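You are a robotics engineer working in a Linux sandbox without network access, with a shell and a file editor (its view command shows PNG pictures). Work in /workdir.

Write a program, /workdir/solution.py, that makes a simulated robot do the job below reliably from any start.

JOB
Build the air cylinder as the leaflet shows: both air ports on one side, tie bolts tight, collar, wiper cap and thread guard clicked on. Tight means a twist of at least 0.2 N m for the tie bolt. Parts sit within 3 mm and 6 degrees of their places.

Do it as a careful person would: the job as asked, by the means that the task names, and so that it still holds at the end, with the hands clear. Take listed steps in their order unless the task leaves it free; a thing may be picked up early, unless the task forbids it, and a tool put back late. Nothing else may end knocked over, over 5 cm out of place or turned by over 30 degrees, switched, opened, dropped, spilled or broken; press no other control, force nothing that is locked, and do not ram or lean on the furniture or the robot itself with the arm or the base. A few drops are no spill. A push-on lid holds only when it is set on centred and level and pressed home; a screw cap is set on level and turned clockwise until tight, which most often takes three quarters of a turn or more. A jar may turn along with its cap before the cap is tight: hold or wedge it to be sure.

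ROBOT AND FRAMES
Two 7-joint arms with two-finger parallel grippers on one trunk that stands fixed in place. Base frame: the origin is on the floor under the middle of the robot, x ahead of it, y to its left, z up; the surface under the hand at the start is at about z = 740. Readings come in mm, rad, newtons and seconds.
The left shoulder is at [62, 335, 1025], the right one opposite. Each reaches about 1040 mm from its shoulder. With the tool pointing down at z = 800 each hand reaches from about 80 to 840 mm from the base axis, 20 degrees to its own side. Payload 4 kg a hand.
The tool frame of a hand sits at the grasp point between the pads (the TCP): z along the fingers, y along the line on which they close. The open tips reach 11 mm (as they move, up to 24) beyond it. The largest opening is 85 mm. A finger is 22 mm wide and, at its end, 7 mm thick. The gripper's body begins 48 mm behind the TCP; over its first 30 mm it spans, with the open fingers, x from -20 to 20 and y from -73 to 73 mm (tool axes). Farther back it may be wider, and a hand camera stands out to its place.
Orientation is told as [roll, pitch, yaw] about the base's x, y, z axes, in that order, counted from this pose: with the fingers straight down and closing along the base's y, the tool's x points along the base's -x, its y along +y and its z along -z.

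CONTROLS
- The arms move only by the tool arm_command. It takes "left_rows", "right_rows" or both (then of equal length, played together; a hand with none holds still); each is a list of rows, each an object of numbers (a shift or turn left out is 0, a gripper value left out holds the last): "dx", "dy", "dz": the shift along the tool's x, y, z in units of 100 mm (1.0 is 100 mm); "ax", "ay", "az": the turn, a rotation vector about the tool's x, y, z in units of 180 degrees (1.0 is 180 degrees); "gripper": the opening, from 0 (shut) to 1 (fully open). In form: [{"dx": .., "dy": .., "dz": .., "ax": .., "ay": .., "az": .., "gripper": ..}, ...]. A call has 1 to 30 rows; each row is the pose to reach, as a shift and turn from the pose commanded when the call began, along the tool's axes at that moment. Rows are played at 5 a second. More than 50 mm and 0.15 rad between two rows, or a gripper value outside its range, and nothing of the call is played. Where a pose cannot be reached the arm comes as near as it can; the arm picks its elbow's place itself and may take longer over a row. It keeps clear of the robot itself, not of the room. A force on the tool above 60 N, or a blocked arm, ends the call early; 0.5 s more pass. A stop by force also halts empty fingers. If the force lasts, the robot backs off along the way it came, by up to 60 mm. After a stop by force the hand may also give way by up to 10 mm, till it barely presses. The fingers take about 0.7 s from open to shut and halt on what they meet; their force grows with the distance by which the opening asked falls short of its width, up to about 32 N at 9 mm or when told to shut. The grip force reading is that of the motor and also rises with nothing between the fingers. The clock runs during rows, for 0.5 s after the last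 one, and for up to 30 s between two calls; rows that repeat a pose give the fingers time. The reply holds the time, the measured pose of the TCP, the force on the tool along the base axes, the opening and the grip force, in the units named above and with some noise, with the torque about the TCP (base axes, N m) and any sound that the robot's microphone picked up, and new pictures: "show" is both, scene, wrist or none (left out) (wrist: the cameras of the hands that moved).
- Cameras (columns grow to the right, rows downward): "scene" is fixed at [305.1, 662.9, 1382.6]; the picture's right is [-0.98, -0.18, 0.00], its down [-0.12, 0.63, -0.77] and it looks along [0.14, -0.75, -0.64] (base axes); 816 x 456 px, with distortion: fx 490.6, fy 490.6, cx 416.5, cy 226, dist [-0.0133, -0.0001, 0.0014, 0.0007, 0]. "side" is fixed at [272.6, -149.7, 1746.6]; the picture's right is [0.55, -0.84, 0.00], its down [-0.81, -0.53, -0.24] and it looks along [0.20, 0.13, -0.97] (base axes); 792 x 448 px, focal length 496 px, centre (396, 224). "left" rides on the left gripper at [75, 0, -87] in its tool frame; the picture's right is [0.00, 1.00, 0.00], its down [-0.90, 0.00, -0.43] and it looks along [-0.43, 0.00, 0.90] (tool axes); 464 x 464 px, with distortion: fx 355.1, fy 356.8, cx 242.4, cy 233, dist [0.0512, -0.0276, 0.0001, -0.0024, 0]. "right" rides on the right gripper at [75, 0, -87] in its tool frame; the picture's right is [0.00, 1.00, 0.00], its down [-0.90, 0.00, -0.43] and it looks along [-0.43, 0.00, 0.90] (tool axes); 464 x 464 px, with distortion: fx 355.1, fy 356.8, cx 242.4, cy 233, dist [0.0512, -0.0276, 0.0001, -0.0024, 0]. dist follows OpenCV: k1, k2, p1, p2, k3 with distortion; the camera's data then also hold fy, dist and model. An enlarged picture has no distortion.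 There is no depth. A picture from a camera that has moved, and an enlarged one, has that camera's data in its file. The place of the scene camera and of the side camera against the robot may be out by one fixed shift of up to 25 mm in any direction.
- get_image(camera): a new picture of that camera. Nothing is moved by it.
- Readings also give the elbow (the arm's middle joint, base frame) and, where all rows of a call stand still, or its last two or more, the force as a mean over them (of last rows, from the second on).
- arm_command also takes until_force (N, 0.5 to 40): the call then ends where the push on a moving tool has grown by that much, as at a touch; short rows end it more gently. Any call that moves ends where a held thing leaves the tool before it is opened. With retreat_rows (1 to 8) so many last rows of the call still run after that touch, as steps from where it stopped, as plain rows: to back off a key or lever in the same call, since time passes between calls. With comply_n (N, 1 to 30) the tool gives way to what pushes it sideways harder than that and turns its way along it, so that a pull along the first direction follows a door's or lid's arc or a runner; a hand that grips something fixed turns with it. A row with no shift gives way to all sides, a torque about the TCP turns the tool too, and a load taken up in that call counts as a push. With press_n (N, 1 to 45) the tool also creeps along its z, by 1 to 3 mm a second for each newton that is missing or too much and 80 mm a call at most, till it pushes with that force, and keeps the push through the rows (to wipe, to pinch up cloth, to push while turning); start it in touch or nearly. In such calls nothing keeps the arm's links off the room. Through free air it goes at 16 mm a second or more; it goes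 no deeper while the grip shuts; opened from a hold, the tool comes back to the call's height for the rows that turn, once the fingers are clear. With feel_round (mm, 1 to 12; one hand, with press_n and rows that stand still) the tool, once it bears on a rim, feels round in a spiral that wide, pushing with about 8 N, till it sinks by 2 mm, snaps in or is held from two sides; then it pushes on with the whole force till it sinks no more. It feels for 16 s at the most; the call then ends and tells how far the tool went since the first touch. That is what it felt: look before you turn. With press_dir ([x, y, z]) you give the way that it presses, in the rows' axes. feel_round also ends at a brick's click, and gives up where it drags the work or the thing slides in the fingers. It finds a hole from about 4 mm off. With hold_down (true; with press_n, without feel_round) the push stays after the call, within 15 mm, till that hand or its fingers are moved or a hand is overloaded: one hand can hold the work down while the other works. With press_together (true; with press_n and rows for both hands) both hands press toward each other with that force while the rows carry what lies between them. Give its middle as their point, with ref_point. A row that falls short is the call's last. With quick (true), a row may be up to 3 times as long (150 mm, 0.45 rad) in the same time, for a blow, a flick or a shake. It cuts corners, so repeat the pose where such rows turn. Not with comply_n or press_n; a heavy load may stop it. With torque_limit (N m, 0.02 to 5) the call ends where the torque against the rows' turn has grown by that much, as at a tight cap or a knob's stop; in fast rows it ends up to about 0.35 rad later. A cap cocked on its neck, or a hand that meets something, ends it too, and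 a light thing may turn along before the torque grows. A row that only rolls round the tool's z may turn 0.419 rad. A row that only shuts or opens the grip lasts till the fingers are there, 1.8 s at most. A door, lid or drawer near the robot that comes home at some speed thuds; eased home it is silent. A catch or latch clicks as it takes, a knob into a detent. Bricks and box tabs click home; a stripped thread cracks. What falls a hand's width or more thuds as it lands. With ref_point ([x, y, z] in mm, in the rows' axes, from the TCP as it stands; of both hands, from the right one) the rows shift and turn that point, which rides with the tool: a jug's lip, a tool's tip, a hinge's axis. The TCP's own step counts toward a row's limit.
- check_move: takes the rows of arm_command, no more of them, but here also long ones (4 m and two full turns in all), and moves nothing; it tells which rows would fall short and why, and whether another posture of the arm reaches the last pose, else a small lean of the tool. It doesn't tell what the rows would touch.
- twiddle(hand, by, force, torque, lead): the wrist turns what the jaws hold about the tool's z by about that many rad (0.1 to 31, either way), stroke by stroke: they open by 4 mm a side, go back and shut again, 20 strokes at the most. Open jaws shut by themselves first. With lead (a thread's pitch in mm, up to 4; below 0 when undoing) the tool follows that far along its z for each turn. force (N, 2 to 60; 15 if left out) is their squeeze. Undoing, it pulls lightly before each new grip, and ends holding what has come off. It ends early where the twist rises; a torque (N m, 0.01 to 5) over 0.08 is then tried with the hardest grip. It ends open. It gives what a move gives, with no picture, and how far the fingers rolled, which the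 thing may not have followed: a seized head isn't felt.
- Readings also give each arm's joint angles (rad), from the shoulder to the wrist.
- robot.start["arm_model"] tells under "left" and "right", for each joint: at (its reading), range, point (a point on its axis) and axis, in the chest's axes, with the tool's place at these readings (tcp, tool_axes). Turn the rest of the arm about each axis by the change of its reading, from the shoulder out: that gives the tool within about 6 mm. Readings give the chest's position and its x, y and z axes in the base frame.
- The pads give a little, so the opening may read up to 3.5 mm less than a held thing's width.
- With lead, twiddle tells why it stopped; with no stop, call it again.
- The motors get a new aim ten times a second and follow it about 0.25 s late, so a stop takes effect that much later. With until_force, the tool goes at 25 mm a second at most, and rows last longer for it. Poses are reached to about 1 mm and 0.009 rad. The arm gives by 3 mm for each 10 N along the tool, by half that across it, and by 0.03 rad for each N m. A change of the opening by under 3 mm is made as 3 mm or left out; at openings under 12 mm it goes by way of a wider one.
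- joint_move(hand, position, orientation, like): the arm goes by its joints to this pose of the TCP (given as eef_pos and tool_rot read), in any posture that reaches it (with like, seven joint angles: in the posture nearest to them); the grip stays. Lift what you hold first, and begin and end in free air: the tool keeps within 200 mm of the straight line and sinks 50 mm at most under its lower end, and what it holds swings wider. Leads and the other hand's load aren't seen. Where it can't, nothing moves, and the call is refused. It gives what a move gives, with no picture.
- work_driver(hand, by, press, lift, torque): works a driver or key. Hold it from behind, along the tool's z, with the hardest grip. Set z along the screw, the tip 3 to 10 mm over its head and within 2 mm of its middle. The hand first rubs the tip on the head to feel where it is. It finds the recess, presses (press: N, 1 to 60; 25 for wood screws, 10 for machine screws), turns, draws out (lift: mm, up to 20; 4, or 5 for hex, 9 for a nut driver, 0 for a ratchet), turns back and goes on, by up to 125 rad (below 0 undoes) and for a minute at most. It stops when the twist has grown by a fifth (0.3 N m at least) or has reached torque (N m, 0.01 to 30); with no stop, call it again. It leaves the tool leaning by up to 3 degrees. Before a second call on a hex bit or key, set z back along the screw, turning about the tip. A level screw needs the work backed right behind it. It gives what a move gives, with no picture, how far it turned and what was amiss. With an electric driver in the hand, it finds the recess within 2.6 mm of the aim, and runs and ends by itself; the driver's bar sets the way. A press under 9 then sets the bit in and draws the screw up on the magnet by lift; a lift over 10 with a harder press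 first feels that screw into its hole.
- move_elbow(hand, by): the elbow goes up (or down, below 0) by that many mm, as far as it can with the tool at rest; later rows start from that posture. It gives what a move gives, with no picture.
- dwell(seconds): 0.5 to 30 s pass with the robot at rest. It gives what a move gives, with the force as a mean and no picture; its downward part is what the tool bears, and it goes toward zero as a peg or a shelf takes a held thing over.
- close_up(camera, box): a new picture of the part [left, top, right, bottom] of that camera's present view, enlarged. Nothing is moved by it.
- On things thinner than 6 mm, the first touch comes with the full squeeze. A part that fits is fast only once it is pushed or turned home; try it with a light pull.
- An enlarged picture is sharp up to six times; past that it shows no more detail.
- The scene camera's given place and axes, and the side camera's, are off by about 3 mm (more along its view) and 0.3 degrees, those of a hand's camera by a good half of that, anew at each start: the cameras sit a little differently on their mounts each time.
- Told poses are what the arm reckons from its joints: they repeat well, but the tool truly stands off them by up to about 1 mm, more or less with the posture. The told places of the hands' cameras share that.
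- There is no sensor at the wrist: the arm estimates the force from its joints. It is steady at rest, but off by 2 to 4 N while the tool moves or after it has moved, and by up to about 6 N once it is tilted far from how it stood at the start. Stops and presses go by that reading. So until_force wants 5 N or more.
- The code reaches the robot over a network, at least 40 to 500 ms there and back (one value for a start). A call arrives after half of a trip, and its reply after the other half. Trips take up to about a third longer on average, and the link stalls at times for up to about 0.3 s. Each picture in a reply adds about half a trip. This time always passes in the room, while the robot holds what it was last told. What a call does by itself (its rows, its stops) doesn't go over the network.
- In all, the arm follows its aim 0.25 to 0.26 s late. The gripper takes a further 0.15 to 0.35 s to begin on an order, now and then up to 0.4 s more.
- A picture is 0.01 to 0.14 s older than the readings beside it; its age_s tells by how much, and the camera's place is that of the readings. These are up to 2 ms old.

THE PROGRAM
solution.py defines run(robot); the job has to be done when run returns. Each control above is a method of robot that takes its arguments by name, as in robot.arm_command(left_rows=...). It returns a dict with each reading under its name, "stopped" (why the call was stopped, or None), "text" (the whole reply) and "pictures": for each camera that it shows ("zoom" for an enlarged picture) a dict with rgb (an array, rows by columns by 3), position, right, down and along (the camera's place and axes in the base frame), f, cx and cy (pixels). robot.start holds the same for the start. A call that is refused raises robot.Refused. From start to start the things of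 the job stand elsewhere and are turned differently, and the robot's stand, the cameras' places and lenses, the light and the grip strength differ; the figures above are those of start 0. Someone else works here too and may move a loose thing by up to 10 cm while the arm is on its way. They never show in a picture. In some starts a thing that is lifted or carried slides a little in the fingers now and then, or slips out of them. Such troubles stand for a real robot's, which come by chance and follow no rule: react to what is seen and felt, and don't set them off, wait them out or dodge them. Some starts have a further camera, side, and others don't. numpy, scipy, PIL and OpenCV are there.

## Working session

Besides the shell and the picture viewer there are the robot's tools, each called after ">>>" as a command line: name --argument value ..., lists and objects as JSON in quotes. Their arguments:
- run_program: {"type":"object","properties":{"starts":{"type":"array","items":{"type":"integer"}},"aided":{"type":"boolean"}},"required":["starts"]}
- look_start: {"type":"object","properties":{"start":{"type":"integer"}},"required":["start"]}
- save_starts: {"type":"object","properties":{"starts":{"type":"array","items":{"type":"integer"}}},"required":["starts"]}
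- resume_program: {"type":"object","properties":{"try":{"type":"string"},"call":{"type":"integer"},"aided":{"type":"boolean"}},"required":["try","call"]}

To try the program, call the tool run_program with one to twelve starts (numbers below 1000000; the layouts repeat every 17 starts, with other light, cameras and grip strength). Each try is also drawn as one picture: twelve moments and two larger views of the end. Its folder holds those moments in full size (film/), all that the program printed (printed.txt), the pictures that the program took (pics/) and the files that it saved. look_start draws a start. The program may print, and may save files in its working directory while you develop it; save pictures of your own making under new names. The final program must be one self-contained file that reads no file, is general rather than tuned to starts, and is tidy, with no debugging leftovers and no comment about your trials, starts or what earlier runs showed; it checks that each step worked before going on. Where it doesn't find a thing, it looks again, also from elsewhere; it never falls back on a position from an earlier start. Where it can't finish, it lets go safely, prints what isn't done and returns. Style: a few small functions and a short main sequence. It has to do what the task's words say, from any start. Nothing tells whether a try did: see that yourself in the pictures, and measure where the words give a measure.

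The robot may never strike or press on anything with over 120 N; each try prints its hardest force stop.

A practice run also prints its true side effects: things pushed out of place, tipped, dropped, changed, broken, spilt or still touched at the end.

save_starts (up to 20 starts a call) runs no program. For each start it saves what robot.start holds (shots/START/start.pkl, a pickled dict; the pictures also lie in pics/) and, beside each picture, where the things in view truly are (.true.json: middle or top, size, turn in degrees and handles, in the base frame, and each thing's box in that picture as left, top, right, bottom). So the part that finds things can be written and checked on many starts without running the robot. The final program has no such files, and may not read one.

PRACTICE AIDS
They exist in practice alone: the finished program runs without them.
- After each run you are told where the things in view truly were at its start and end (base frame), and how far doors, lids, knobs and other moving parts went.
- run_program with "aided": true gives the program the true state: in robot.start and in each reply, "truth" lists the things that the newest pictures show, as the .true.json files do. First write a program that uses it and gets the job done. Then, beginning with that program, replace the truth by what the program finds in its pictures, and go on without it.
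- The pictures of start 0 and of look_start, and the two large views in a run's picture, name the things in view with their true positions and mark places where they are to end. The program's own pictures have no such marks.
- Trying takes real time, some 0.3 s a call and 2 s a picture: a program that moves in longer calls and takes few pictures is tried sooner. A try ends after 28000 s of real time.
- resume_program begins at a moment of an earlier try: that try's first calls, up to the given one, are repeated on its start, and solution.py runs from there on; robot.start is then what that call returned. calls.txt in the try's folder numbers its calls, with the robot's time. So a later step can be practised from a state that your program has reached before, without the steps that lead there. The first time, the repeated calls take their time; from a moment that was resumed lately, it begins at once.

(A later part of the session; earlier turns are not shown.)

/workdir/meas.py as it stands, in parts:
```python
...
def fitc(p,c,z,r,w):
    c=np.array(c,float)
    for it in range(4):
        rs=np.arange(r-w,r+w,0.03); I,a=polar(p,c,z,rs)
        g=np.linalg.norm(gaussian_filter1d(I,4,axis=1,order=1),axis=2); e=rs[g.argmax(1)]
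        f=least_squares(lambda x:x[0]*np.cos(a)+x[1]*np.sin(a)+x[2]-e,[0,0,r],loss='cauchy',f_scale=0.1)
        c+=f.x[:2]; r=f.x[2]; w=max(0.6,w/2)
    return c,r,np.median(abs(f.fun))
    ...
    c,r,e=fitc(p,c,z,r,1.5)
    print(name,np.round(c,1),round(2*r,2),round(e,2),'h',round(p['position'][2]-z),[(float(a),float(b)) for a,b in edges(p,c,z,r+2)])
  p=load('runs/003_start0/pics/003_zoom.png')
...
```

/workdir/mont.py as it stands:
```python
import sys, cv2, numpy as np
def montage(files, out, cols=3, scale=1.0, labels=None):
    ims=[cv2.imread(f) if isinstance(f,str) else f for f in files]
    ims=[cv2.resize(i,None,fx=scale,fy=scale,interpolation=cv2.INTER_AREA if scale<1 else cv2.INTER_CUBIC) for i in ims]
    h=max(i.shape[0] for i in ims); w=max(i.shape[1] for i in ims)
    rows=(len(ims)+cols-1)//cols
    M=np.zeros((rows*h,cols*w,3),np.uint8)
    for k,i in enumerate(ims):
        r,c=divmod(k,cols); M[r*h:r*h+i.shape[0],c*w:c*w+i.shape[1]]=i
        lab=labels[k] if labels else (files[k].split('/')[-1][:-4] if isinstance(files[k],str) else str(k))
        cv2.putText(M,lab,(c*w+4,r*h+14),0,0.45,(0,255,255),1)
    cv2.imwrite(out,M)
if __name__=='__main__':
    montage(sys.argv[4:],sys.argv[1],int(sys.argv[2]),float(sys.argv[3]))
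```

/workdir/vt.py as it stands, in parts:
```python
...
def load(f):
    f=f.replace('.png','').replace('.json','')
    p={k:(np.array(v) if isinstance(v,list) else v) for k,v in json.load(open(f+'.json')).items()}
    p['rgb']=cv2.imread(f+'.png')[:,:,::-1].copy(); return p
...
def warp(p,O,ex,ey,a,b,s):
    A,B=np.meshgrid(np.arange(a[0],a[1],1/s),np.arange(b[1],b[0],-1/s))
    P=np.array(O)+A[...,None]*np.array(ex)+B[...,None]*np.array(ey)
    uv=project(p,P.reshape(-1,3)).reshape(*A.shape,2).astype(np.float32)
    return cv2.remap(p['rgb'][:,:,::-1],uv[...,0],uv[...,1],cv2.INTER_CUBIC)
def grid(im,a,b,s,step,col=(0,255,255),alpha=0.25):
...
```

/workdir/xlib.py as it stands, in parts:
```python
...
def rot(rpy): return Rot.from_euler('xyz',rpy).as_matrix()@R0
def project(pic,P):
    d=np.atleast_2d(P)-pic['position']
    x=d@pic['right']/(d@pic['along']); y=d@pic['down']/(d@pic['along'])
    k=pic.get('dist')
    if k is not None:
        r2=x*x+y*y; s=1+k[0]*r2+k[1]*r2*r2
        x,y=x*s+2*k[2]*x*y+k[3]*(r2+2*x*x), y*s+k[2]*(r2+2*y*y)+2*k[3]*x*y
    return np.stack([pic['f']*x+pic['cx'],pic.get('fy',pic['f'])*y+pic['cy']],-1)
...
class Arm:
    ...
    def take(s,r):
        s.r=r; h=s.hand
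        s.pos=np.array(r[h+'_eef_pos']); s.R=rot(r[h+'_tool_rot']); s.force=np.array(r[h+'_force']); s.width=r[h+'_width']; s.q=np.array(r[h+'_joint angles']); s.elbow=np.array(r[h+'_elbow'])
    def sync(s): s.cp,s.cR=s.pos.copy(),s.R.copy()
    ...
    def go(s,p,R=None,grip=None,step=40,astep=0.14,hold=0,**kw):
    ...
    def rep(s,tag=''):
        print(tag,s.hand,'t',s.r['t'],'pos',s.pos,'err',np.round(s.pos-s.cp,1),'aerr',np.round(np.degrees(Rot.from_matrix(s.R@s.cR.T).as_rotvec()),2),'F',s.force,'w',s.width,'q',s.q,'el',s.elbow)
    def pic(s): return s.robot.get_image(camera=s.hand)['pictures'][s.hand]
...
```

View /workdir/m1.png

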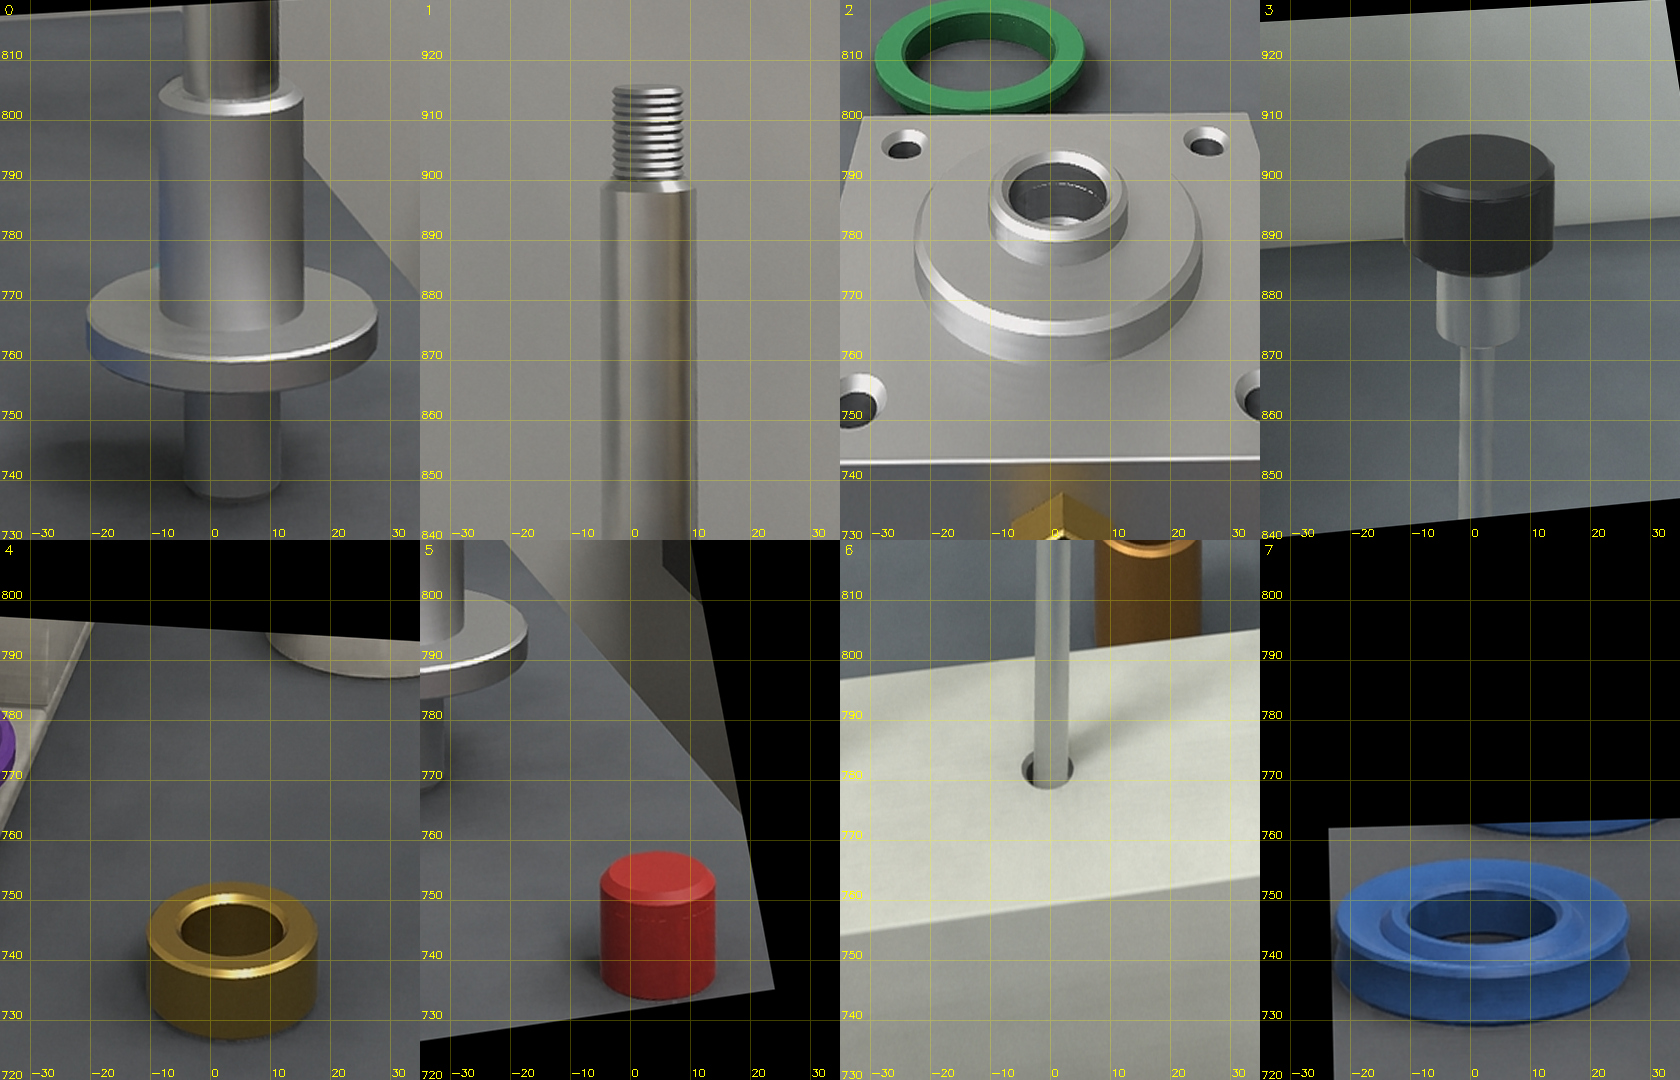

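```bash
cd /workdir
cat > fitlib.py <<'E'
import numpy as np, cv2
from scipy.spatial.transform import Rotation as Rot
from xlib import project, rot
UP=np.array([0,0,1.])
def ring(od,bore,h,co=1.0,ci=1.1):
    a,b=bore/2,od/2
    return [(a+ci,0),(b-co,0),(b,co),(b,h-co),(b-co,h),(a+ci,h),(a,h-ci),(a,ci)]
class Shape:
    def __init__(s,profile,plate=None,hole=30.5,cs=4.7,half=40.):
        s.profile=np.array(profile,float); s.plate=plate; s.hole=hole; s.cs=cs; s.half=half
        s.radius,s.height=s.profile.max(0)
        s.solid=np.zeros((int(s.height*10)+3,int(s.radius*10)+3),np.uint8)
        cv2.fillPoly(s.solid,[np.round(s.profile*10).astype(np.int32)],1); s.solid=cv2.erode(s.solid,np.ones((3,3)))
    def edges(s,eye):
        P,T=[],[]
        def circle(x,y,r,z):
            a=np.linspace(0,2*np.pi,int(16+2.5*r),endpoint=False)
            P.append(np.c_[x+r*np.cos(a),y+r*np.sin(a),z+0*a]); T.append(np.c_[-np.sin(a),np.cos(a),0*a])
        def line(a,b):
            a,b=np.array(a),np.array(b); n=np.linalg.norm(b-a); k=np.linspace(0,1,int(n/2)+3)[1:-1,None]
            P.append(a+k*(b-a)); T.append(0*k+(b-a)/n)
        az,far=np.arctan2(eye[1],eye[0]),np.hypot(*eye[:2])
        for (r,z),(r2,z2) in zip(s.profile,np.roll(s.profile,-1,0)):
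            if r>0 and (s.plate is None or z>s.plate): circle(0,0,r,z)
            if r==r2 and z2>z+2 and far>r>0:
                for a in az+np.arccos(r/far)*np.array([-1,1]): line((r*np.cos(a),r*np.sin(a),z),(r*np.cos(a),r*np.sin(a),z2))
        if s.plate is not None:
            C=np.array([(1,1),(-1,1),(-1,-1),(1,-1)])
            for c,d in zip(C,np.roll(C,1,0)):
                line((*s.half*c,s.plate),(*s.half*d,s.plate)); circle(*s.hole*c,s.cs,s.plate); circle(*s.hole*c,s.cs-1.5,s.plate-1.5)
        P,T=np.vstack(P),np.vstack(T)
        v=eye-P; v/=np.linalg.norm(v,axis=1,keepdims=True)
        X=P[:,None]+v[:,None]*np.geomspace(0.4,max(s.height,2*s.radius),50)[:,None]
        i=np.round(X[...,2]*10).astype(int); j=np.round(np.hypot(X[...,0],X[...,1])*10).astype(int)
        ok=(i>=0)&(i<s.solid.shape[0])&(j<s.solid.shape[1])
        hid=(s.solid[i*ok,j*ok]*ok).any(1)
        return P[~hid],T[~hid]
def outline(pic,shape,c,Q):
    P,T=shape.edges(Q.T@(pic['position']-c)); P=c+P@Q.T
    uv=project(pic,P); t=project(pic,P+0.1*T@Q.T)-uv; t/=np.linalg.norm(t,axis=1,keepdims=True)+1e-9
    h,w=pic['rgb'].shape[:2]; ok=(uv>2).all(1)&(uv<[w-3,h-3]).all(1)
    return P[ok],uv[ok],np.c_[-t[:,1],t[:,0]][ok]
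def strength(pic,uv,n,d):
    if 'soft' not in pic: pic['soft']=cv2.GaussianBlur(pic['rgb'].astype(np.float32),(0,0),0.8)
    X=(uv[:,None]+n[:,None]*d[:,None]).astype(np.float32)
    I=cv2.remap(pic['soft'],X[...,0],X[...,1],cv2.INTER_LINEAR,borderMode=cv2.BORDER_REPLICATE)
    return np.linalg.norm(np.gradient(I,d,axis=1),axis=2)
def pull(pic,uv,n,sig):
    d=np.arange(-np.ceil(3*sig)-1,np.ceil(3*sig)+1.1,0.5); g=strength(pic,uv,n,d)
    g=g*g/(g+6)
    w=g*np.exp(-0.5*(d/sig)**2); m=w.sum(1)+1e-6; off=(w*d).sum(1)/m
    k=m/np.exp(-0.5*(d/sig)**2).sum()
    return off,k/(k+2)
def draw(pic,shape,c,Q,s=2):
    im=cv2.resize(pic['rgb'][:,:,::-1],None,fx=s,fy=s,interpolation=cv2.INTER_CUBIC)
    for u,v in outline(pic,shape,c,Q)[1]: cv2.circle(im,(int(round((u+.5)*s-.5)),int(round((v+.5)*s-.5))),1,(0,0,255),-1)
    return im
E
cat > ba.py <<'E'
from vt import *
from fitlib import *
from scipy.optimize import least_squares
fs=sorted(glob.glob('runs/004_start0/pics/*_zoom.png'))[:8]
pics=[load(f) for f in fs]
def fix(p,e):
    A=np.array([p['right'],p['down'],p['along']]).T
    B=A@Rot.from_rotvec(e[3:6]/100).as_matrix()
    p.setdefault('soft',cv2.GaussianBlur(p['rgb'].astype(np.float32),(0,0),0.8))
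    return {**p,'position':p['position']+A@e[:3],'right':B[:,0],'down':B[:,1],'along':B[:,2]}
# hole centres per picture
from meas import fitc
obs=[]
for p in pics:
    o=[]
    for sx,sy in ((1,1),(-1,1),(-1,-1),(1,-1)):
        best=None
        c0=np.array([439,129])+Rot.from_euler('z',1,degrees=True).as_matrix()[:2,:2]@np.array([sx,sy])*30.5
        for dx in(-2,0,2):
          for dy in (-2,0,2):
            c,r,e=fitc(p,c0+[dx,dy],774,4.7,1.0)
            if abs(r-4.7)<0.2 and (best is None or e<best[2]): best=(c,r,e)
        o.append(project(p,[*best[0],774])[0] if best else [np.nan]*2)
    obs.append(o)
obs=np.array(obs)
def res(x):
    out=[]
    for p,o in zip(pics,obs):
        q=fix(p,x[:6]); H=np.array([(1,1,0),(-1,1,0),(-1,-1,0),(1,-1,0)])*x[10]@Rot.from_euler('z',x[9]).as_matrix().T+x[6:9]
        out.append((project(q,H)-o)*np.linalg.norm(x[6:9]-p['position'])/p['f'])
    return np.nan_to_num(np.array(out))
f=least_squares(lambda x:np.r_[res(x).ravel(),x[:3]*0.05,x[3:6]*0.3,(x[8]-774)*0.2],[0,0,0,0,0,0,439,129,774,0.017,30.5])
np.set_printoptions(precision=2,suppress=True,linewidth=160)
print(f.x); print(res(f.x).reshape(8,8))
np.save('calL0.npy',f.x)
E
python3 ba.py
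```

```text
[ -2.05   1.26  -1.29   0.5    1.16  -2.39 438.5  128.86 774.     0.04  30.81]
[[ 1.71  1.18 -0.59  1.35  1.83  1.03  1.38 -1.75]
 [ 1.82 -1.08 -0.86  0.37  1.59  0.09 -2.65  0.64]
 [-0.14  0.11 -0.43 -1.81 -1.37 -2.24  0.59  1.48]
 [ 0.79  1.23  0.68 -2.4   1.03  1.13  0.74  1.3 ]
 [-0.43  0.01  0.03 -2.53  1.64  1.17 -1.45 -2.33]
 [ 1.81 -0.18  0.09  1.73 -2.22  0.6  -2.33  1.86]
 [-0.5  -1.62 -2.93  0.37  2.73  0.62  1.76  2.02]
 [-2.36  0.59 -1.31 -0.34 -1.9  -2.4   1.35 -0.44]]
```

```bash
cd /workdir; cat >> fitlib.py <<'E'
def slide(pic,P,uv,n,ways):
    return np.stack([((project(pic,P+0.1*w)-uv)*n).sum(1)*10 for w in ways],1)
def search(pic,shape,c,Q,reach,ways=np.eye(3)[:2]):
    P,uv,n=outline(pic,shape,c,Q)
    if len(P)<20: return c,0.
    scale=pic['f']/((c-pic['position'])@pic['along'])
    step=max(0.3,0.7/scale); a=np.arange(-reach,reach+step,step)
    key=('coarse',round(step*scale,1))
    if key not in pic:
        I=cv2.GaussianBlur(pic['rgb'].astype(np.float32),(0,0),max(0.7,0.8*step*scale))
        gx,gy=cv2.Sobel(I,-1,1,0),cv2.Sobel(I,-1,0,1)
        E=np.stack([np.linalg.norm(gx*np.cos(t)+gy*np.sin(t),axis=2) for t in np.arange(12)*np.pi/12])
        E=E/(E.max(0)+20); pic[key]=np.pad(E**2-(E**2).mean(0),((0,0),(1,1),(1,1)))
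    E=pic[key]; k=np.round(np.arctan2(n[:,1],n[:,0])*12/np.pi).astype(int)%12
    G=np.stack(np.meshgrid(a,a),-1).reshape(-1,2)
    J=np.stack([project(pic,P+w)-uv for w in ways],0)
    X=np.rint(uv+1+np.tensordot(G,J,1)).astype(int)
    s=E[k,X[...,1].clip(0,E.shape[1]-1),X[...,0].clip(0,E.shape[2]-1)].mean(1)
    return c+G[s.argmax()]@ways,float(s.max())
def refine(pic,shape,c,Q,play,sigs=(2.,1.5,1.5,1.,1.,1.,1.,1.)):
    x=np.zeros(6); play=np.array(play,float)+1e-6
    scale=pic['f']/((c-pic['position'])@pic['along'])
    P0,uv,n=outline(pic,shape,c,Q); P0=P0-c
    if len(P0)<20: return c,Q,0.
    for sig in sigs:
        P=c+x[:3]+Rot.from_rotvec(x[3:]).apply(P0); uv=project(pic,P)
        off,w=pull(pic,uv,n,sig)
        J=slide(pic,P,uv,n,[*np.eye(3),*(np.cross(e,P-c-x[:3])/30 for e in np.eye(3))]); J[:,3:]*=30
        W=w/4
        x+=1.5*np.linalg.solve((J.T*W)@J+np.diag(play**-2),(J.T*W)@off-x/play**2/1.5)
    return c+x[:3],Rot.from_rotvec(x[3:]).as_matrix()@Q,float((w*(abs(off)<0.35)).mean())
def rz(a): return Rot.from_euler('z',a).as_matrix()
E
cat > ba.py <<'E'
from vt import *
from fitlib import *
import time
from scipy.optimize import least_squares
np.set_printoptions(precision=2,suppress=True,linewidth=160)
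fs=sorted(glob.glob('runs/004_start0/pics/*_zoom.png'))[:8]
pics=[load(f) for f in fs]
S=Shape([(0,20),(24.2,20),(24.2,39),(23.2,40),(11.7,40),(11.7,44),(10.7,45),(9.6,45),(8.3,43.7),(8.3,21),(0,21)],plate=34)
ims=[]
for p in pics:
    t=time.time()
    c,s=search(p,S,np.array([439,129,740.]),rz(0.017),6)
    c2,Q,q=refine(p,S,c,rz(0.017),[2,2,2,0.01,0.01,0.05])
    print(c,s,c2,np.degrees(Rot.from_matrix(Q).as_rotvec()),q,time.time()-t)
    ims.append(draw(p,S,c2,Q))
montage([ims[1],ims[3]],'m1.png',2,1)
E
python3 ba.py
```

```text
[445.3 128.1 740. ] 0.16128836236289126 [445.97 127.98 740.37] [-0.1   0.21  0.71] 0.39482832180579863 0.19757723808288574
[445.3 127.8 740. ] 0.2681845739725882 [447.06 127.55 739.17] [-0.2   0.02  0.6 ] 0.3719418389044293 0.1454610824584961
[445.3 126.9 740. ] 0.14457972776511976 [447.37 126.28 740.66] [-1.01 -1.54  0.09] 0.28016801559664223 0.1384294033050537
[445.3 126.9 740. ] 0.10139142032824057 [447.12 127.38 739.16] [-0.01 -0.66  0.5 ] 0.22336792823278717 0.1176309585571289
[445.3 128.1 740. ] 0.07910235347336361 [445.51 128.52 739.54] [0.25 0.97 1.16] 0.18448633014557234 0.11038756370544434
[445.3 129.6 740. ] 0.08417277253970203 [447.04 129.38 739.7 ] [-0.12 -0.27  0.53] 0.24984546587708656 0.11414885520935059
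[445.3 129.6 740. ] 0.09309343779782552 [445.22 129.37 740.93] [-0.19  0.4   0.8 ] 0.18810548474038516 0.1078636646270752
[445.3 127.8 740. ] 0.08784657749960123 [446.61 127.92 740.4 ] [ 0.22 -0.49  0.59] 0.19945604783120893 0.11069607734680176
```

View /workdir/m1.png

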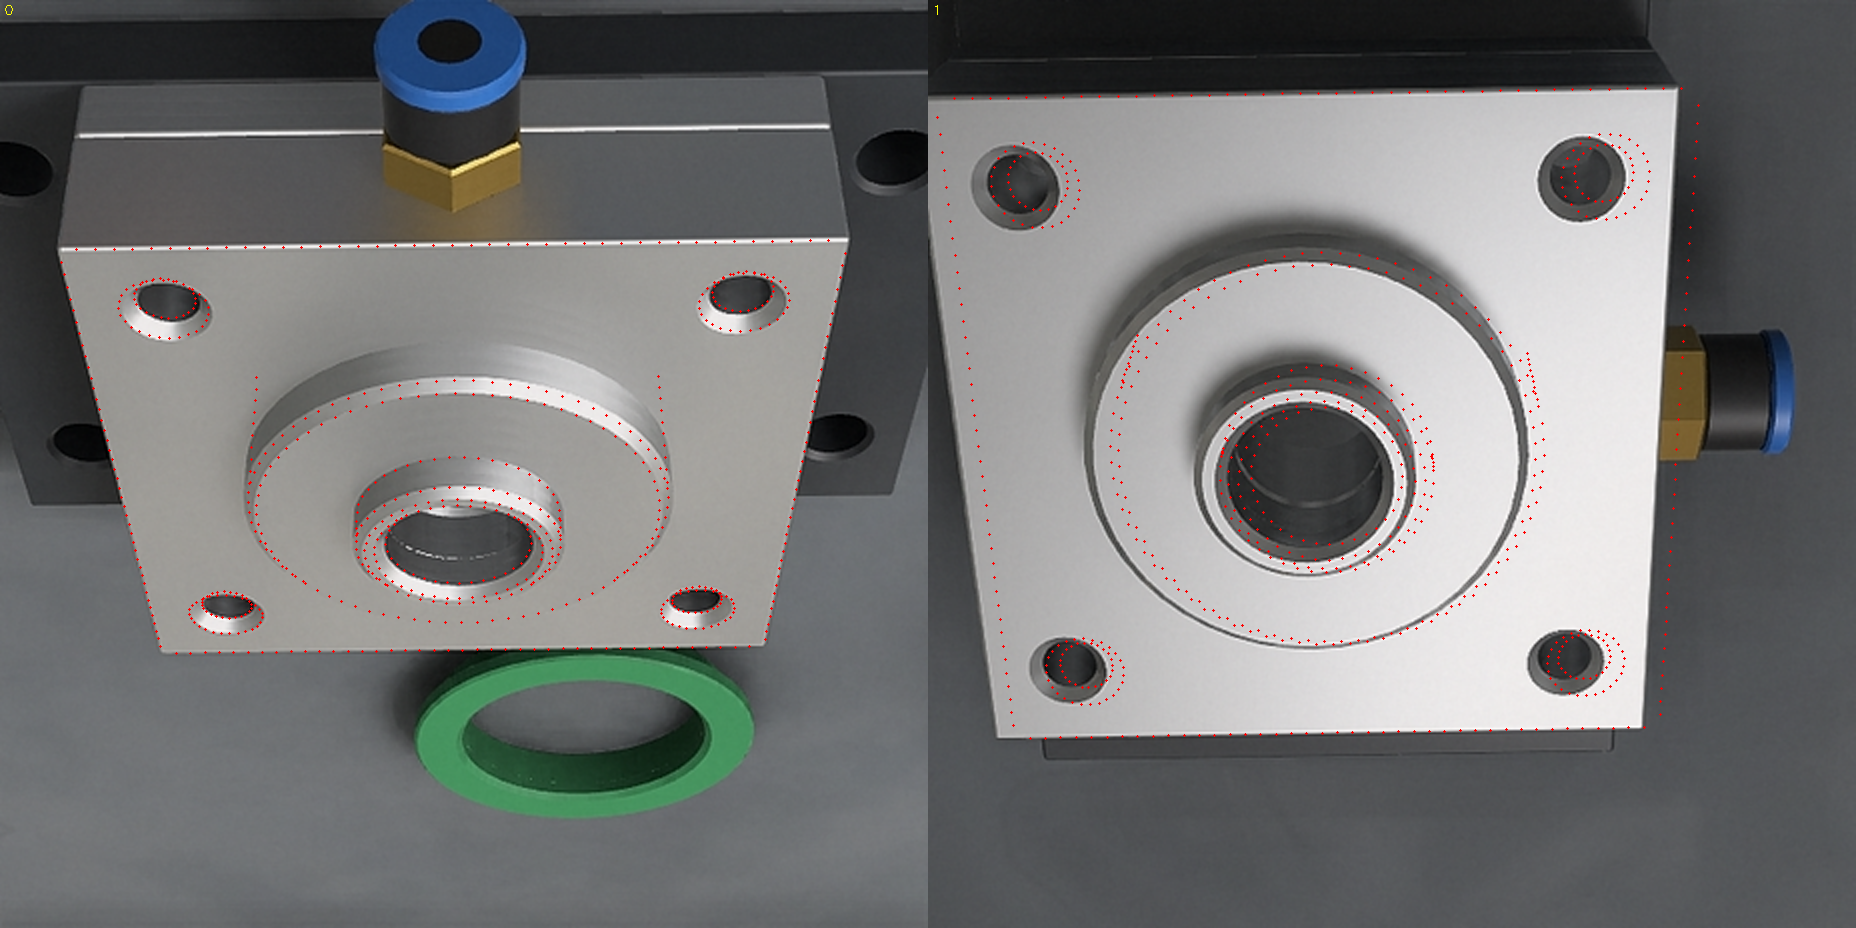

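```bash
cd /workdir; cat > ba.py <<'E'
from vt import *
from fitlib import *
import time
from scipy.optimize import least_squares
np.set_printoptions(precision=2,suppress=True,linewidth=160)
def fix(p,e):
    A=np.array([p['right'],p['down'],p['along']]).T
    B=A@Rot.from_rotvec(e[3:6]/100).as_matrix()
    if 'soft' not in p: p['soft']=cv2.GaussianBlur(p['rgb'].astype(np.float32),(0,0),0.8)
    return {**p,'position':p['position']+A@e[:3],'right':B[:,0],'down':B[:,1],'along':B[:,2]}
def geofit(pics,make,g,poses,play,its=10,gs=1.0,sig=1.0):
    """per-picture pose + shared geometry"""
    g=np.array(g,float); g0=g.copy()
    for it in range(its):
        S=make(g); H=np.eye(len(g))/gs**2; b=(g0-g)/gs**2
        for i,p in enumerate(pics):
            c,Q,q=refine(p,S,*poses[i],play,sigs=(sig,)*3); poses[i]=(c,Q)
            P,uv,n=outline(p,S,c,Q); off,w=pull(p,uv,n,sig)
            from scipy.spatial import cKDTree
            J=[]
            for k in range(len(g)):
                g2=g.copy(); g2[k]+=0.02; P2,uv2,_=outline(p,make(g2),c,Q)
                d,j=cKDTree(P2).query(P); J.append(np.where(d<0.06,((uv2[j]-uv)*n).sum(1)/0.02,0))
            J=np.array(J).T
            Jp=slide(p,P,uv,n,[*np.eye(3)]); A=np.linalg.solve((Jp.T*w)@Jp+np.diag((np.array(play[:3])+1e-6)**-2.),(Jp.T*w)@J); J=J-Jp@A
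            H+=(J.T*w)@J; b+=(J.T*w)@off
        g+=1.5*np.linalg.solve(H,b)
    return g,poses
if __name__=='__main__':
    fs=sorted(glob.glob('runs/004_start0/pics/*_zoom.png'))[:8]
    pics=[load(f) for f in fs]
    def make(g):
        R,H,cb,r,h,cs,ri,ci,hole,csk=g
        return Shape([(0,34),(R,34),(R,H-cb),(R-cb,H),(r,H),(r,h-cs),(r-cs,h),(ri+ci,h),(ri,h-ci),(ri,21),(0,21)],plate=34-1e-6,hole=hole,cs=csk)
    g=[24.2,40,1,11.7,45,1,8.3,1.3,30.5,4.7]; S=make(g); poses=[]
    for p in pics:
        c,s=search(p,S,np.array([447,129,740.]),rz(0.012),6)
        c2,Q,q=refine(p,S,c,rz(0.012),[2,2,2,0.005,0.005,0.05]); poses.append((c2,Q))
    g,poses=geofit(pics,make,g,poses,[2,2,2,0.003,0.003,0.05])
    print(g)
    for c,Q in poses: print(c,np.degrees(Rot.from_matrix(Q).as_rotvec()))
    def res(x):
        out=[]
        for p,(c,Q) in zip(pics,poses):
            q=fix(p,x[:6]); A=np.array([p['right'],p['down'],p['along']]); B=np.array([q['right'],q['down'],q['along']])
            out.append(q['position']+B.T@A@(c+34*Q[:,2]-p['position'])-x[6:9])
        return np.array(out)
    f=least_squares(lambda x:np.r_[res(x).ravel()/0.2,x[:3]/1.5,x[3:6]/0.25],[0,0,0,0,0,0,447,129,774])
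    print(f.x); print(res(f.x))
E
python3 ba.py
```

```text
[24.75 40.06  1.21 12.09 45.02  1.01  8.54  1.2  30.19  4.74]
[446.05 127.93 740.31] [-0.22  0.27  0.65]
[446.91 127.54 739.36] [-0.27  0.04  0.56]
[447.53 126.83 739.99] [-0.31 -0.05  0.65]
[449.22 127.02 739.76] [-0.21 -0.29  0.63]
[450.01 128.31 740.03] [ 0.05 -0.37  0.59]
[449.66 129.54 739.96] [ 0.26 -0.33  0.58]
[449.28 129.55 740.6 ] [ 0.1  -0.13  0.73]
[449.03 127.8  740.33] [-0.11 -0.23  0.71]
[  0.65   1.32   0.93   0.08   0.08   0.   448.05 128.7  773.64]
[[-0.39  0.22  0.29]
 [ 0.3  -0.18  0.09]
 [-0.12 -0.09 -0.01]
 [ 0.16 -0.09 -0.22]
 [ 0.13 -0.03  0.06]
 [-0.04 -0.1   0.  ]
 [-0.02 -0.03  0.04]
 [-0.03  0.3  -0.25]]
```

```bash
cd /workdir; cat > ba2.py <<'E'
from ba import *
fs=sorted(glob.glob('runs/004_start0/pics/*_zoom.png'))[:8]
pics=[load(f) for f in fs]
S=Shape([(0,34),(24.6,34),(24.6,38.8),(23.4,40),(12,40),(12,44),(11,45),(9.7,45),(8.5,43.8),(8.5,21),(0,21)],plate=34-1e-6,hole=30,cs=4.7,half=39.75)
poses=[]
for p in pics:
    c,s=search(p,S,np.array([447,129,740.]),rz(0.012),6)
    c2,Q,q=refine(p,S,c,rz(0.012),[2,2,2,0.003,0.003,0.05]);c2,Q,q=refine(p,S,c2,Q,[2,2,2,0.003,0.003,0.05]); poses.append((c2,Q))
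def res(x):
    out=[]
    for p,(c,Q) in zip(pics,poses):
        q=fix(p,x[:6]); A=np.array([p['right'],p['down'],p['along']]); B=np.array([q['right'],q['down'],q['along']])
        out.append(q['position']+B.T@A@(c+34*Q[:,2]-p['position'])-x[6:9])
    return np.array(out)
f=least_squares(lambda x:np.r_[res(x).ravel()/0.2,x[:3]/1.5,x[3:6]/0.25,(x[8]-774)/0.5],[0,0,0,0,0,0,447,129,774])
print(f.x,res(f.x).std()); e=f.x[:6]; np.save('calL0.npy',e)
a='runs/003_start0/pics/%03d_zoom';b='runs/005_start0/pics/%03d_zoom'
mk=lambda g: Shape(ring(*g))
ims=[]
for name,xy,fl,g,make in (
 ('bumper',(342,76),[b%3,a%10],[40,24.7,8,1,1.1],mk),
 ('disc',(365,-69),[b%6,a%13],[48,16.8,8,1,1.1],mk),
 ('magnet',(317,264),[b%10,a%15],[47,24.7,8,1,1.1],mk),
 ('collar',(491,0),[b%16,a%14],[28,16.6,12,1,1.1],mk),
 ('purple',(565,-40,753),[b%20,a%12],[57,50,4,0.9,1.1],mk),
 ('barrel',(508,306),[b%23,'runs/004_start0/pics/031_zoom','runs/004_start0/pics/032_zoom'],[57,50,96,0.3,1.5],mk),
 ('green',(560,150),[b%13,a%11],[28.5,20.5,9,0.8,1.0,6,24.6],lambda g:Shape([(g[1],0),(g[6],0),(g[6],g[5]),(g[0],g[5]),(g[0],g[2]-g[3]),(g[0]-g[3],g[2]),(g[1]+g[4],g[2]),(g[1],g[2]-g[4])])),
 ('rod',(309,-172),[a%16,a%17,a%18],[8,24,29,24,12,63.5,65,8,159,161,6,176],lambda g:Shape([(0,0),(g[0]-1,0),(g[0],1),(g[0],g[1]),(g[3],g[1]),(g[3],g[2]-.5),(g[3]-.5,g[2]),(g[4],g[2]),(g[4],g[5]),(g[4]-(g[6]-g[5]),g[6]),(g[7],g[6]),(g[7],g[8]),(g[10],g[9]),(g[10],g[11]-1),(g[10]-1,g[11]),(0,g[11])])),
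 ):
    P=[fix(load(f),e) for f in fl]; S=make(g); po=[]
    for p in P:
        c,s=search(p,S,np.array([*xy,740.][:3]),np.eye(3),4) if name!='rod' else search(p,S,np.array([*xy,740.]),np.eye(3),3,np.array([[1,0,0],[0,0,1.]]))
        po.append(refine(p,S,c,np.eye(3),[2,2,0.3,0,0,0])[:2])
    g,po=geofit(P,make,g,po,[2,2,0.03,0,0,0],its=8)
    print(name,g,[x[0] for x in po]); ims.append(draw(P[1 if name!='rod' else 0],make(g),*po[1 if name!='rod' else 0],s=1))
montage(ims,'m1.png',4,1)
E
python3 ba2.py
```

```text
[  0.68   1.35   2.1    0.08   0.08  -0.   447.97 128.71 773.73] 0.16166841765607226
bumper [39.98 24.89  8.    1.01  1.  ] [array([341.93,  75.49, 740.1 ]), array([341.39,  76.24, 740.03])]
disc [48.32 16.73  7.92  1.2   0.99] [array([364.77, -69.47, 740.45]), array([364.28, -68.48, 739.98])]
magnet [46.81 24.86  8.54  0.9   0.99] [array([317.29, 263.74, 740.3 ]), array([317.37, 264.67, 740.71])]
collar [27.89 16.67 11.71  0.8   1.  ] [array([490.73,   0.28, 740.22]), array([490.08,   3.16, 739.88])]
purple [56.88 49.91  4.8   1.03  1.08] [array([564.66, -40.41, 753.13]), array([563.97, -37.96, 752.61])]
barrel [56.85 49.91 96.21  0.08  1.29] [array([508.7 , 305.48, 739.38]), array([508.36, 306.05, 739.25]), array([508.61, 306.15, 738.99])]
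green [28.45 20.43  8.84  0.46  0.99  6.11 24.45] [array([560.3 , 149.29, 740.33]), array([560.1 , 149.64, 739.55])]
rod [  8.    23.81  29.1   24.01  11.91  64.17  65.59   7.91 159.69 161.23   5.58 176.21] [array([ 309.02, -168.96,  741.1 ]), array([ 309.25, -168.85,  741.25]), array([ 309.29, -169.57,  739.22])]
```

View /workdir/m1.png

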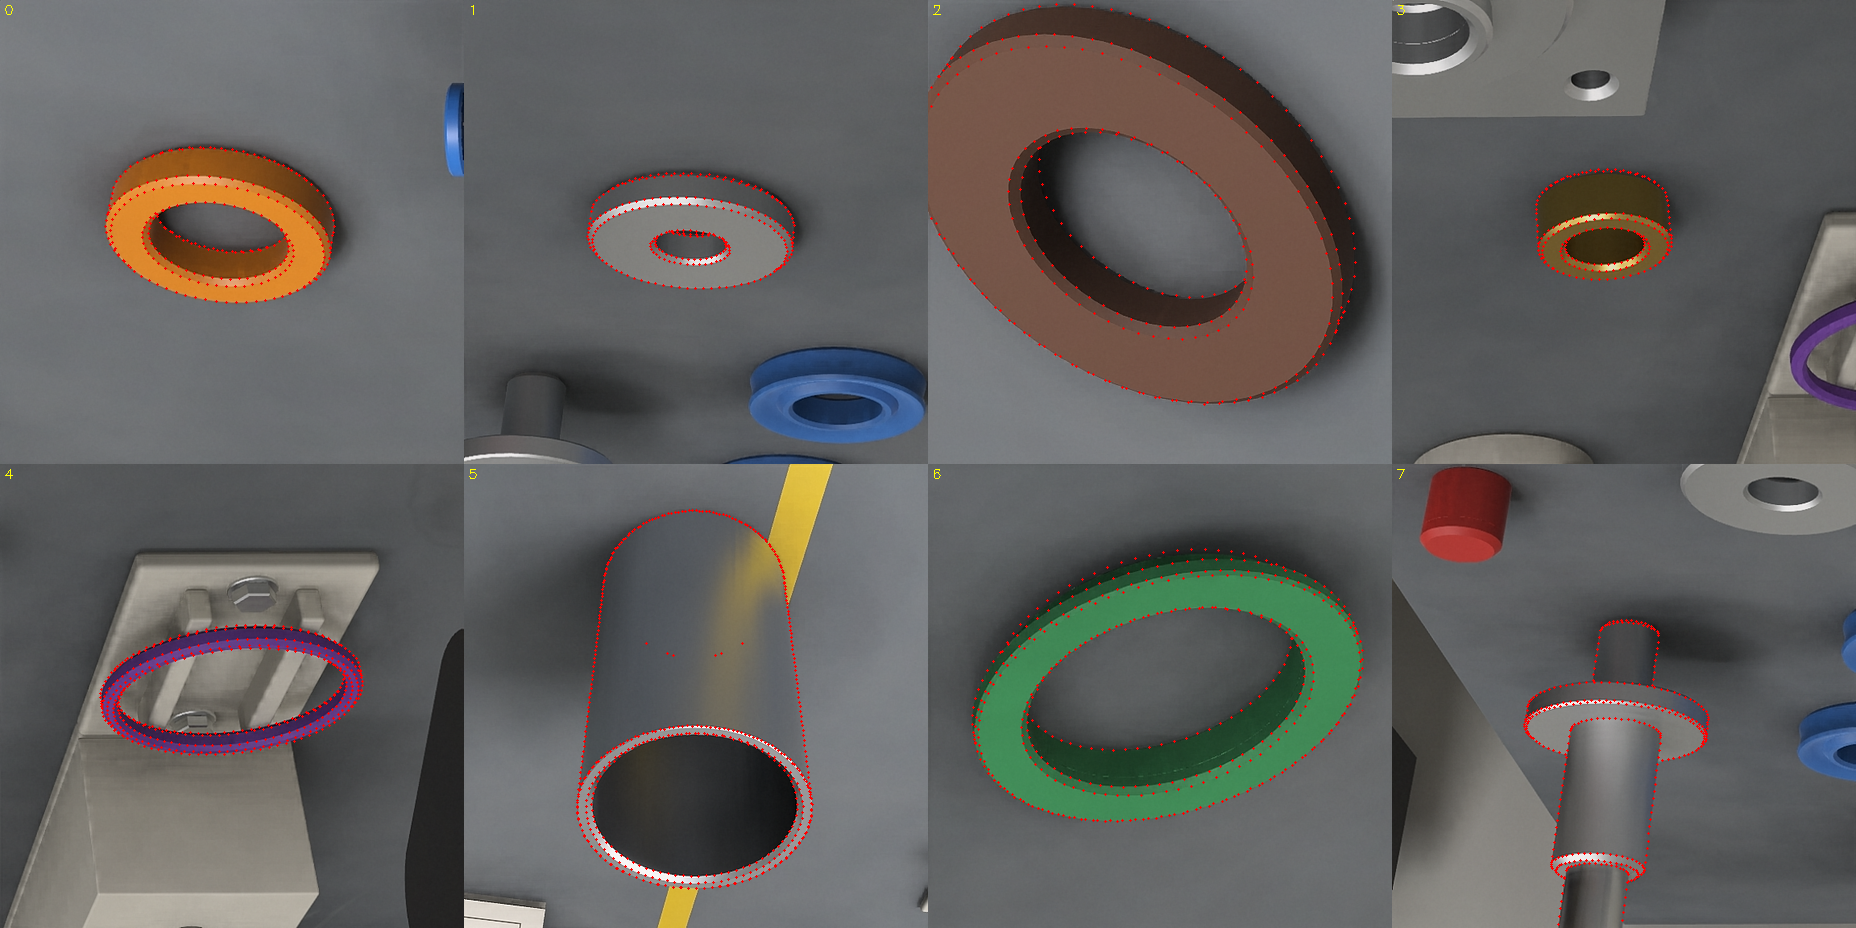

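```bash
cd /workdir; cat xlib.py > solution.py; cat >> solution.py <<'E'
def run(robot):
    L,Rr=Arm(robot,'left'),Arm(robot,'right')
    sc=robot.start['pictures']['scene']
    def shot():
        u,v=project(sc,L.pos+[0,0,110])[0]
        robot.close_up(camera='scene',box=[int(u-170),int(v-130),int(u+170),int(v+130)])
    L.go([400,200,1000],rot([0,0,0]),hold=1); shot()
    L.go([400,200,1000],rot([0,0,1.57]),grip=85,hold=1); shot()
    L.go([400,200,1000],rot([0,0,1.57]),grip=40,hold=4); shot()
    for w in (85,65,49,28,5):
        L.go([400,235,790],rot([0,0,1.57]),grip=w,hold=4)
        r=L.go([400,235,745],step=5,until_force=5); L.rep(f'touch{w}')
        r=robot.dwell(seconds=0.5); L.take(r); L.rep('   dwell'); L.sync()
    L.go([400,235,850],grip=85)
    L.go([447.6,128.9,850],rot([0,0,0.012]),hold=2); L.rep()
    L.go([447.6,128.9,800],hold=2); L.rep(); L.pic()
    L.go([447.6,128.9,768],step=5,until_force=6); L.rep('down')
    r=L.go(L.cp,grip=0,hold=3); L.rep('grip'); 
    L.go(L.cp+[0,0,10],step=3); L.take(robot.dwell(seconds=1)); L.rep('lift'); L.pic()
    L.go(L.cp+[-20,60,0],step=10); L.rep()
    L.go(L.cp+[0,0,-10],step=3); L.rep()
    L.go(L.cp,grip=85,hold=3); L.go(L.cp+[0,0,100]); L.rep()
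E
```

```text
(no output)
```

>>> run_program --starts '[0]'

```text
start 0: the program ran to its end; ended at 53 s after 34 calls; force stops 0; side effects: none; picture: runs/006_start0/film.png
truly, at the start (base frame, mm): cylinder base middle [439.0, 129.0, 762.0], turned -89.0 degrees; barrel seal middle [565.0, -40.0, 755.0], turned -90.0 degrees; bumper ring middle [342.0, 76.0, 744.0], turned -72.0 degrees; piston rod middle [309.0, -172.0, 828.0], turned -171.0 degrees; piston seal middle [372.0, -254.0, 744.0], turned -135.0 degrees; guide ring middle [477.0, -140.0, 745.0], turned -15.0 degrees; magnet ring middle [317.0, 264.0, 744.0], turned 68.0 degrees; piston seal middle [393.0, -172.0, 744.0], turned 82.0 degrees; piston disc middle [365.0, -69.0, 744.0], turned -164.0 degrees; cylinder barrel middle [508.0, 306.0, 788.0], turned 102.0 degrees; stepped seal middle [560.0, 150.0, 745.0], turned 162.0 degrees; cylinder head middle [414.0, -362.0, 759.0], turned 96.0 degrees; guide bush middle [652.0, -257.0, 753.0], turned 63.0 degrees; tie bolt middle [566.0, -111.0, 826.0], turned -90.0 degrees; tie bolt middle [566.0, -167.0, 826.0], turned -90.0 degrees; tie bolt middle [566.0, -223.0, 826.0], turned -90.0 degrees
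truly, at the end (base frame, mm): cylinder base middle [420.0, 189.0, 762.0], turned -90.0 degrees; barrel seal middle [565.0, -40.0, 755.0], turned -90.0 degrees; bumper ring middle [342.0, 76.0, 744.0], turned -72.0 degrees; piston rod middle [309.0, -172.0, 828.0], turned -171.0 degrees; piston seal middle [372.0, -254.0, 744.0], turned -135.0 degrees; guide ring middle [477.0, -140.0, 745.0], turned -15.0 degrees; magnet ring middle [317.0, 264.0, 744.0], turned 68.0 degrees; piston seal middle [393.0, -172.0, 744.0], turned 82.0 degrees; piston disc middle [365.0, -69.0, 744.0], turned -164.0 degrees; cylinder barrel middle [508.0, 306.0, 788.0], turned 102.0 degrees; stepped seal middle [560.0, 150.0, 745.0], turned 162.0 degrees; cylinder head middle [414.0, -362.0, 759.0], turned 96.0 degrees; guide bush middle [652.0, -257.0, 753.0], turned 63.0 degrees; tie bolt middle [566.0, -111.0, 826.0], turned -90.0 degrees; tie bolt middle [566.0, -167.0, 826.0], turned -90.0 degrees; tie bolt middle [566.0, -223.0, 826.0], turned -90.0 degrees
 asked; the commanded pose now lies on the row's line, as far along as the tool got
touch28 left t 27.0 pos [399.5 235.  764. ] err [0. 0. 0.] aerr [0. 0. 0.] F [ 0.3 -0.4  0.5] w 28.3 q [ 0.185  0.623 -0.115  2.164  0.192  0.365  1.11 ] el [ 302.   289.8 1366.9]
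   dwell left t 28.1 pos [399.6 235.1 764. ] err [0.1 0.1 0. ] aerr [ 0.   -0.11 -0.  ] F [ 0.3 -0.2 -0.3] w 28.3 q [ 0.185  0.623 -0.115  2.164  0.192  0.365  1.11 ] el [ 302.   289.8 1366.9]
STOP stopped in row 7 (left hand): the force on the tool changed by as much as was asked; the commanded pose now lies on the row's line, as far along as the tool got
touch5 left t 31.7 pos [400.1 235.  764.5] err [0. 0. 0.] aerr [0. 0. 0.] F [0.5 0.  0.5] w 4.4 q [ 0.182  0.623 -0.12   2.162  0.199  0.368  1.103] el [ 302.   290.9 1367.1]
   dwell left t 32.8 pos [400.1 235.  764.5] err [0. 0. 0.] aerr [0. 0. 0.] F [0.5 0.  0. ] w 4.4 q [ 0.182  0.623 -0.12   2.162  0.199  0.368  1.103] el [ 302.   290.9 1367.1]
 left t 37.9 pos [447.3 128.6 850. ] err [-0.3 -0.3  0. ] aerr [-0.12  0.11 -0.4 ] F [ 1.2  0.  -0.4] w 84.7 q [ 0.066  0.635 -0.613  1.81   0.469  0.846  2.231] el [ 307.   320.1 1366.1]
 left t 39.2 pos [447.1 128.6 800.3] err [-0.5 -0.3  0.3] aerr [ 0.   -0.11 -0.4 ] F [-1.   0.9 -1.5] w 84.7 q [ 0.115  0.717 -0.546  1.859  0.548  0.717  2.161] el [ 333.1  304.9 1344.2]
down left t 41.4 pos [447.1 129.  767.7] err [-0.5  0.1 -0.3] aerr [ 0.   -0.11 -0.4 ] F [-0.1 -0.4  0.3] w 84.7 q [ 0.147  0.777 -0.497  1.876  0.599  0.641  2.121] el [ 350.   294.1 1327. ]
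grip left t 43.2 pos [447.6 128.8 767.7] err [ 0.  -0.1 -0.3] aerr [ 0.12 -0.23 -0.4 ] F [ 2.  -0.6 -1. ] w 80.0 q [ 0.147  0.777 -0.497  1.876  0.599  0.639  2.119] el [ 351.1  292.8 1327.1]
lift left t 46.1 pos [447.1 129.2 778. ] err [-0.5  0.3  0. ] aerr [ 0.12 -0.11 -0.4 ] F [ -0.3  -0.4 -13.2] w 80.0 q [ 0.134  0.757 -0.517  1.873  0.585  0.667  2.131] el [ 344.9  298.  1333. ]
 left t 48.3 pos [427.5 188.9 778.4] err [-0.1  0.   0.4] aerr [ 0.12 -0.11 -0.4 ] F [  1.6  -0.1 -10.7] w 80.0 q [ 0.005  0.7   -0.515  2.016  0.62   0.583  2.185] el [ 329.1  334.9 1349.1]
 left t 49.7 pos [427.4 189.2 768.3] err [-0.2  0.3  0.3] aerr [ 0.06 -0.11 -0.29] F [  0.2  -0.2 -11.1] w 80.0 q [ 0.021  0.721 -0.494  2.021  0.641  0.555  2.168] el [ 335.   331.1 1343. ]
 left t 52.6 pos [427.  188.8 868.3] err [-0.6 -0.1  0.3] aerr [ 0.   -0.23 -0.4 ] F [ 0.2  2.3 -2. ] w 85.1 q [-0.106  0.531 -0.663  1.934  0.443  0.822  2.337] el [ 268.1  359.  1389.9]
```

```bash
cd /workdir; grep -E "touch|dwell" runs/006_start0/printed.txt | cut -c1-130; python3 - <<'E'
from vt import *
fs=sorted(glob.glob('runs/006_start0/pics/*_zoom.png'))
ims=[]
for f in fs:
    p=load(f)
    ims.append(grid(warp(p,[400,200,1000],[1,0,0],[0,0,1],(-130,130),(-40,290),2),(-130,130),(-40,290),2,20))
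ims.append(cv2.imread(sorted(glob.glob('runs/006_start0/pics/*_left.png'))[-1]))
montage(ims,'m1.png',4,1)
E
```

```text
touch85 left t 12.7 pos [400.4 234.8 751.3] err [0. 0. 0.] aerr [0. 0. 0.] F [-1.9  0.3  0.2] w 85.1 q [ 0.206  0.656 -0.089  2.16
   dwell left t 13.8 pos [400.4 234.8 751.3] err [0. 0. 0.] aerr [0. 0. 0.] F [-2.1  0.2  0.1] w 85.1 q [ 0.206  0.656 -0.089  2.1
touch65 left t 17.6 pos [400.3 234.9 757.8] err [0. 0. 0.] aerr [0. 0. 0.] F [-0.7  0.  -0.4] w 65.2 q [ 0.197  0.639 -0.099  2.16
   dwell left t 18.7 pos [400.3 235.  757.8] err [0.  0.1 0. ] aerr [0. 0. 0.] F [-0.7 -0.1 -0.5] w 65.2 q [ 0.195  0.639 -0.101  
touch49 left t 22.4 pos [399.8 235.1 761.5] err [0. 0. 0.] aerr [0. 0. 0.] F [1.2 0.  0.7] w 49.2 q [ 0.178  0.628 -0.117  2.169  
   dwell left t 23.4 pos [399.8 235.2 761.5] err [0.  0.1 0. ] aerr [0. 0. 0.] F [ 1.2 -0.2  0.1] w 49.2 q [ 0.176  0.628 -0.117  
touch28 left t 27.0 pos [399.5 235.  764. ] err [0. 0. 0.] aerr [0. 0. 0.] F [ 0.3 -0.4  0.5] w 28.3 q [ 0.185  0.623 -0.115  2.16
   dwell left t 28.1 pos [399.6 235.1 764. ] err [0.1 0.1 0. ] aerr [ 0.   -0.11 -0.  ] F [ 0.3 -0.2 -0.3] w 28.3 q [ 0.185  0.623
touch5 left t 31.7 pos [400.1 235.  764.5] err [0. 0. 0.] aerr [0. 0. 0.] F [0.5 0.  0.5] w 4.4 q [ 0.182  0.623 -0.12   2.162  0.
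   dwell left t 32.8 pos [400.1 235.  764.5] err [0. 0. 0.] aerr [0. 0. 0.] F [0.5 0.  0. ] w 4.4 q [ 0.182  0.623 -0.12   2.162  
```

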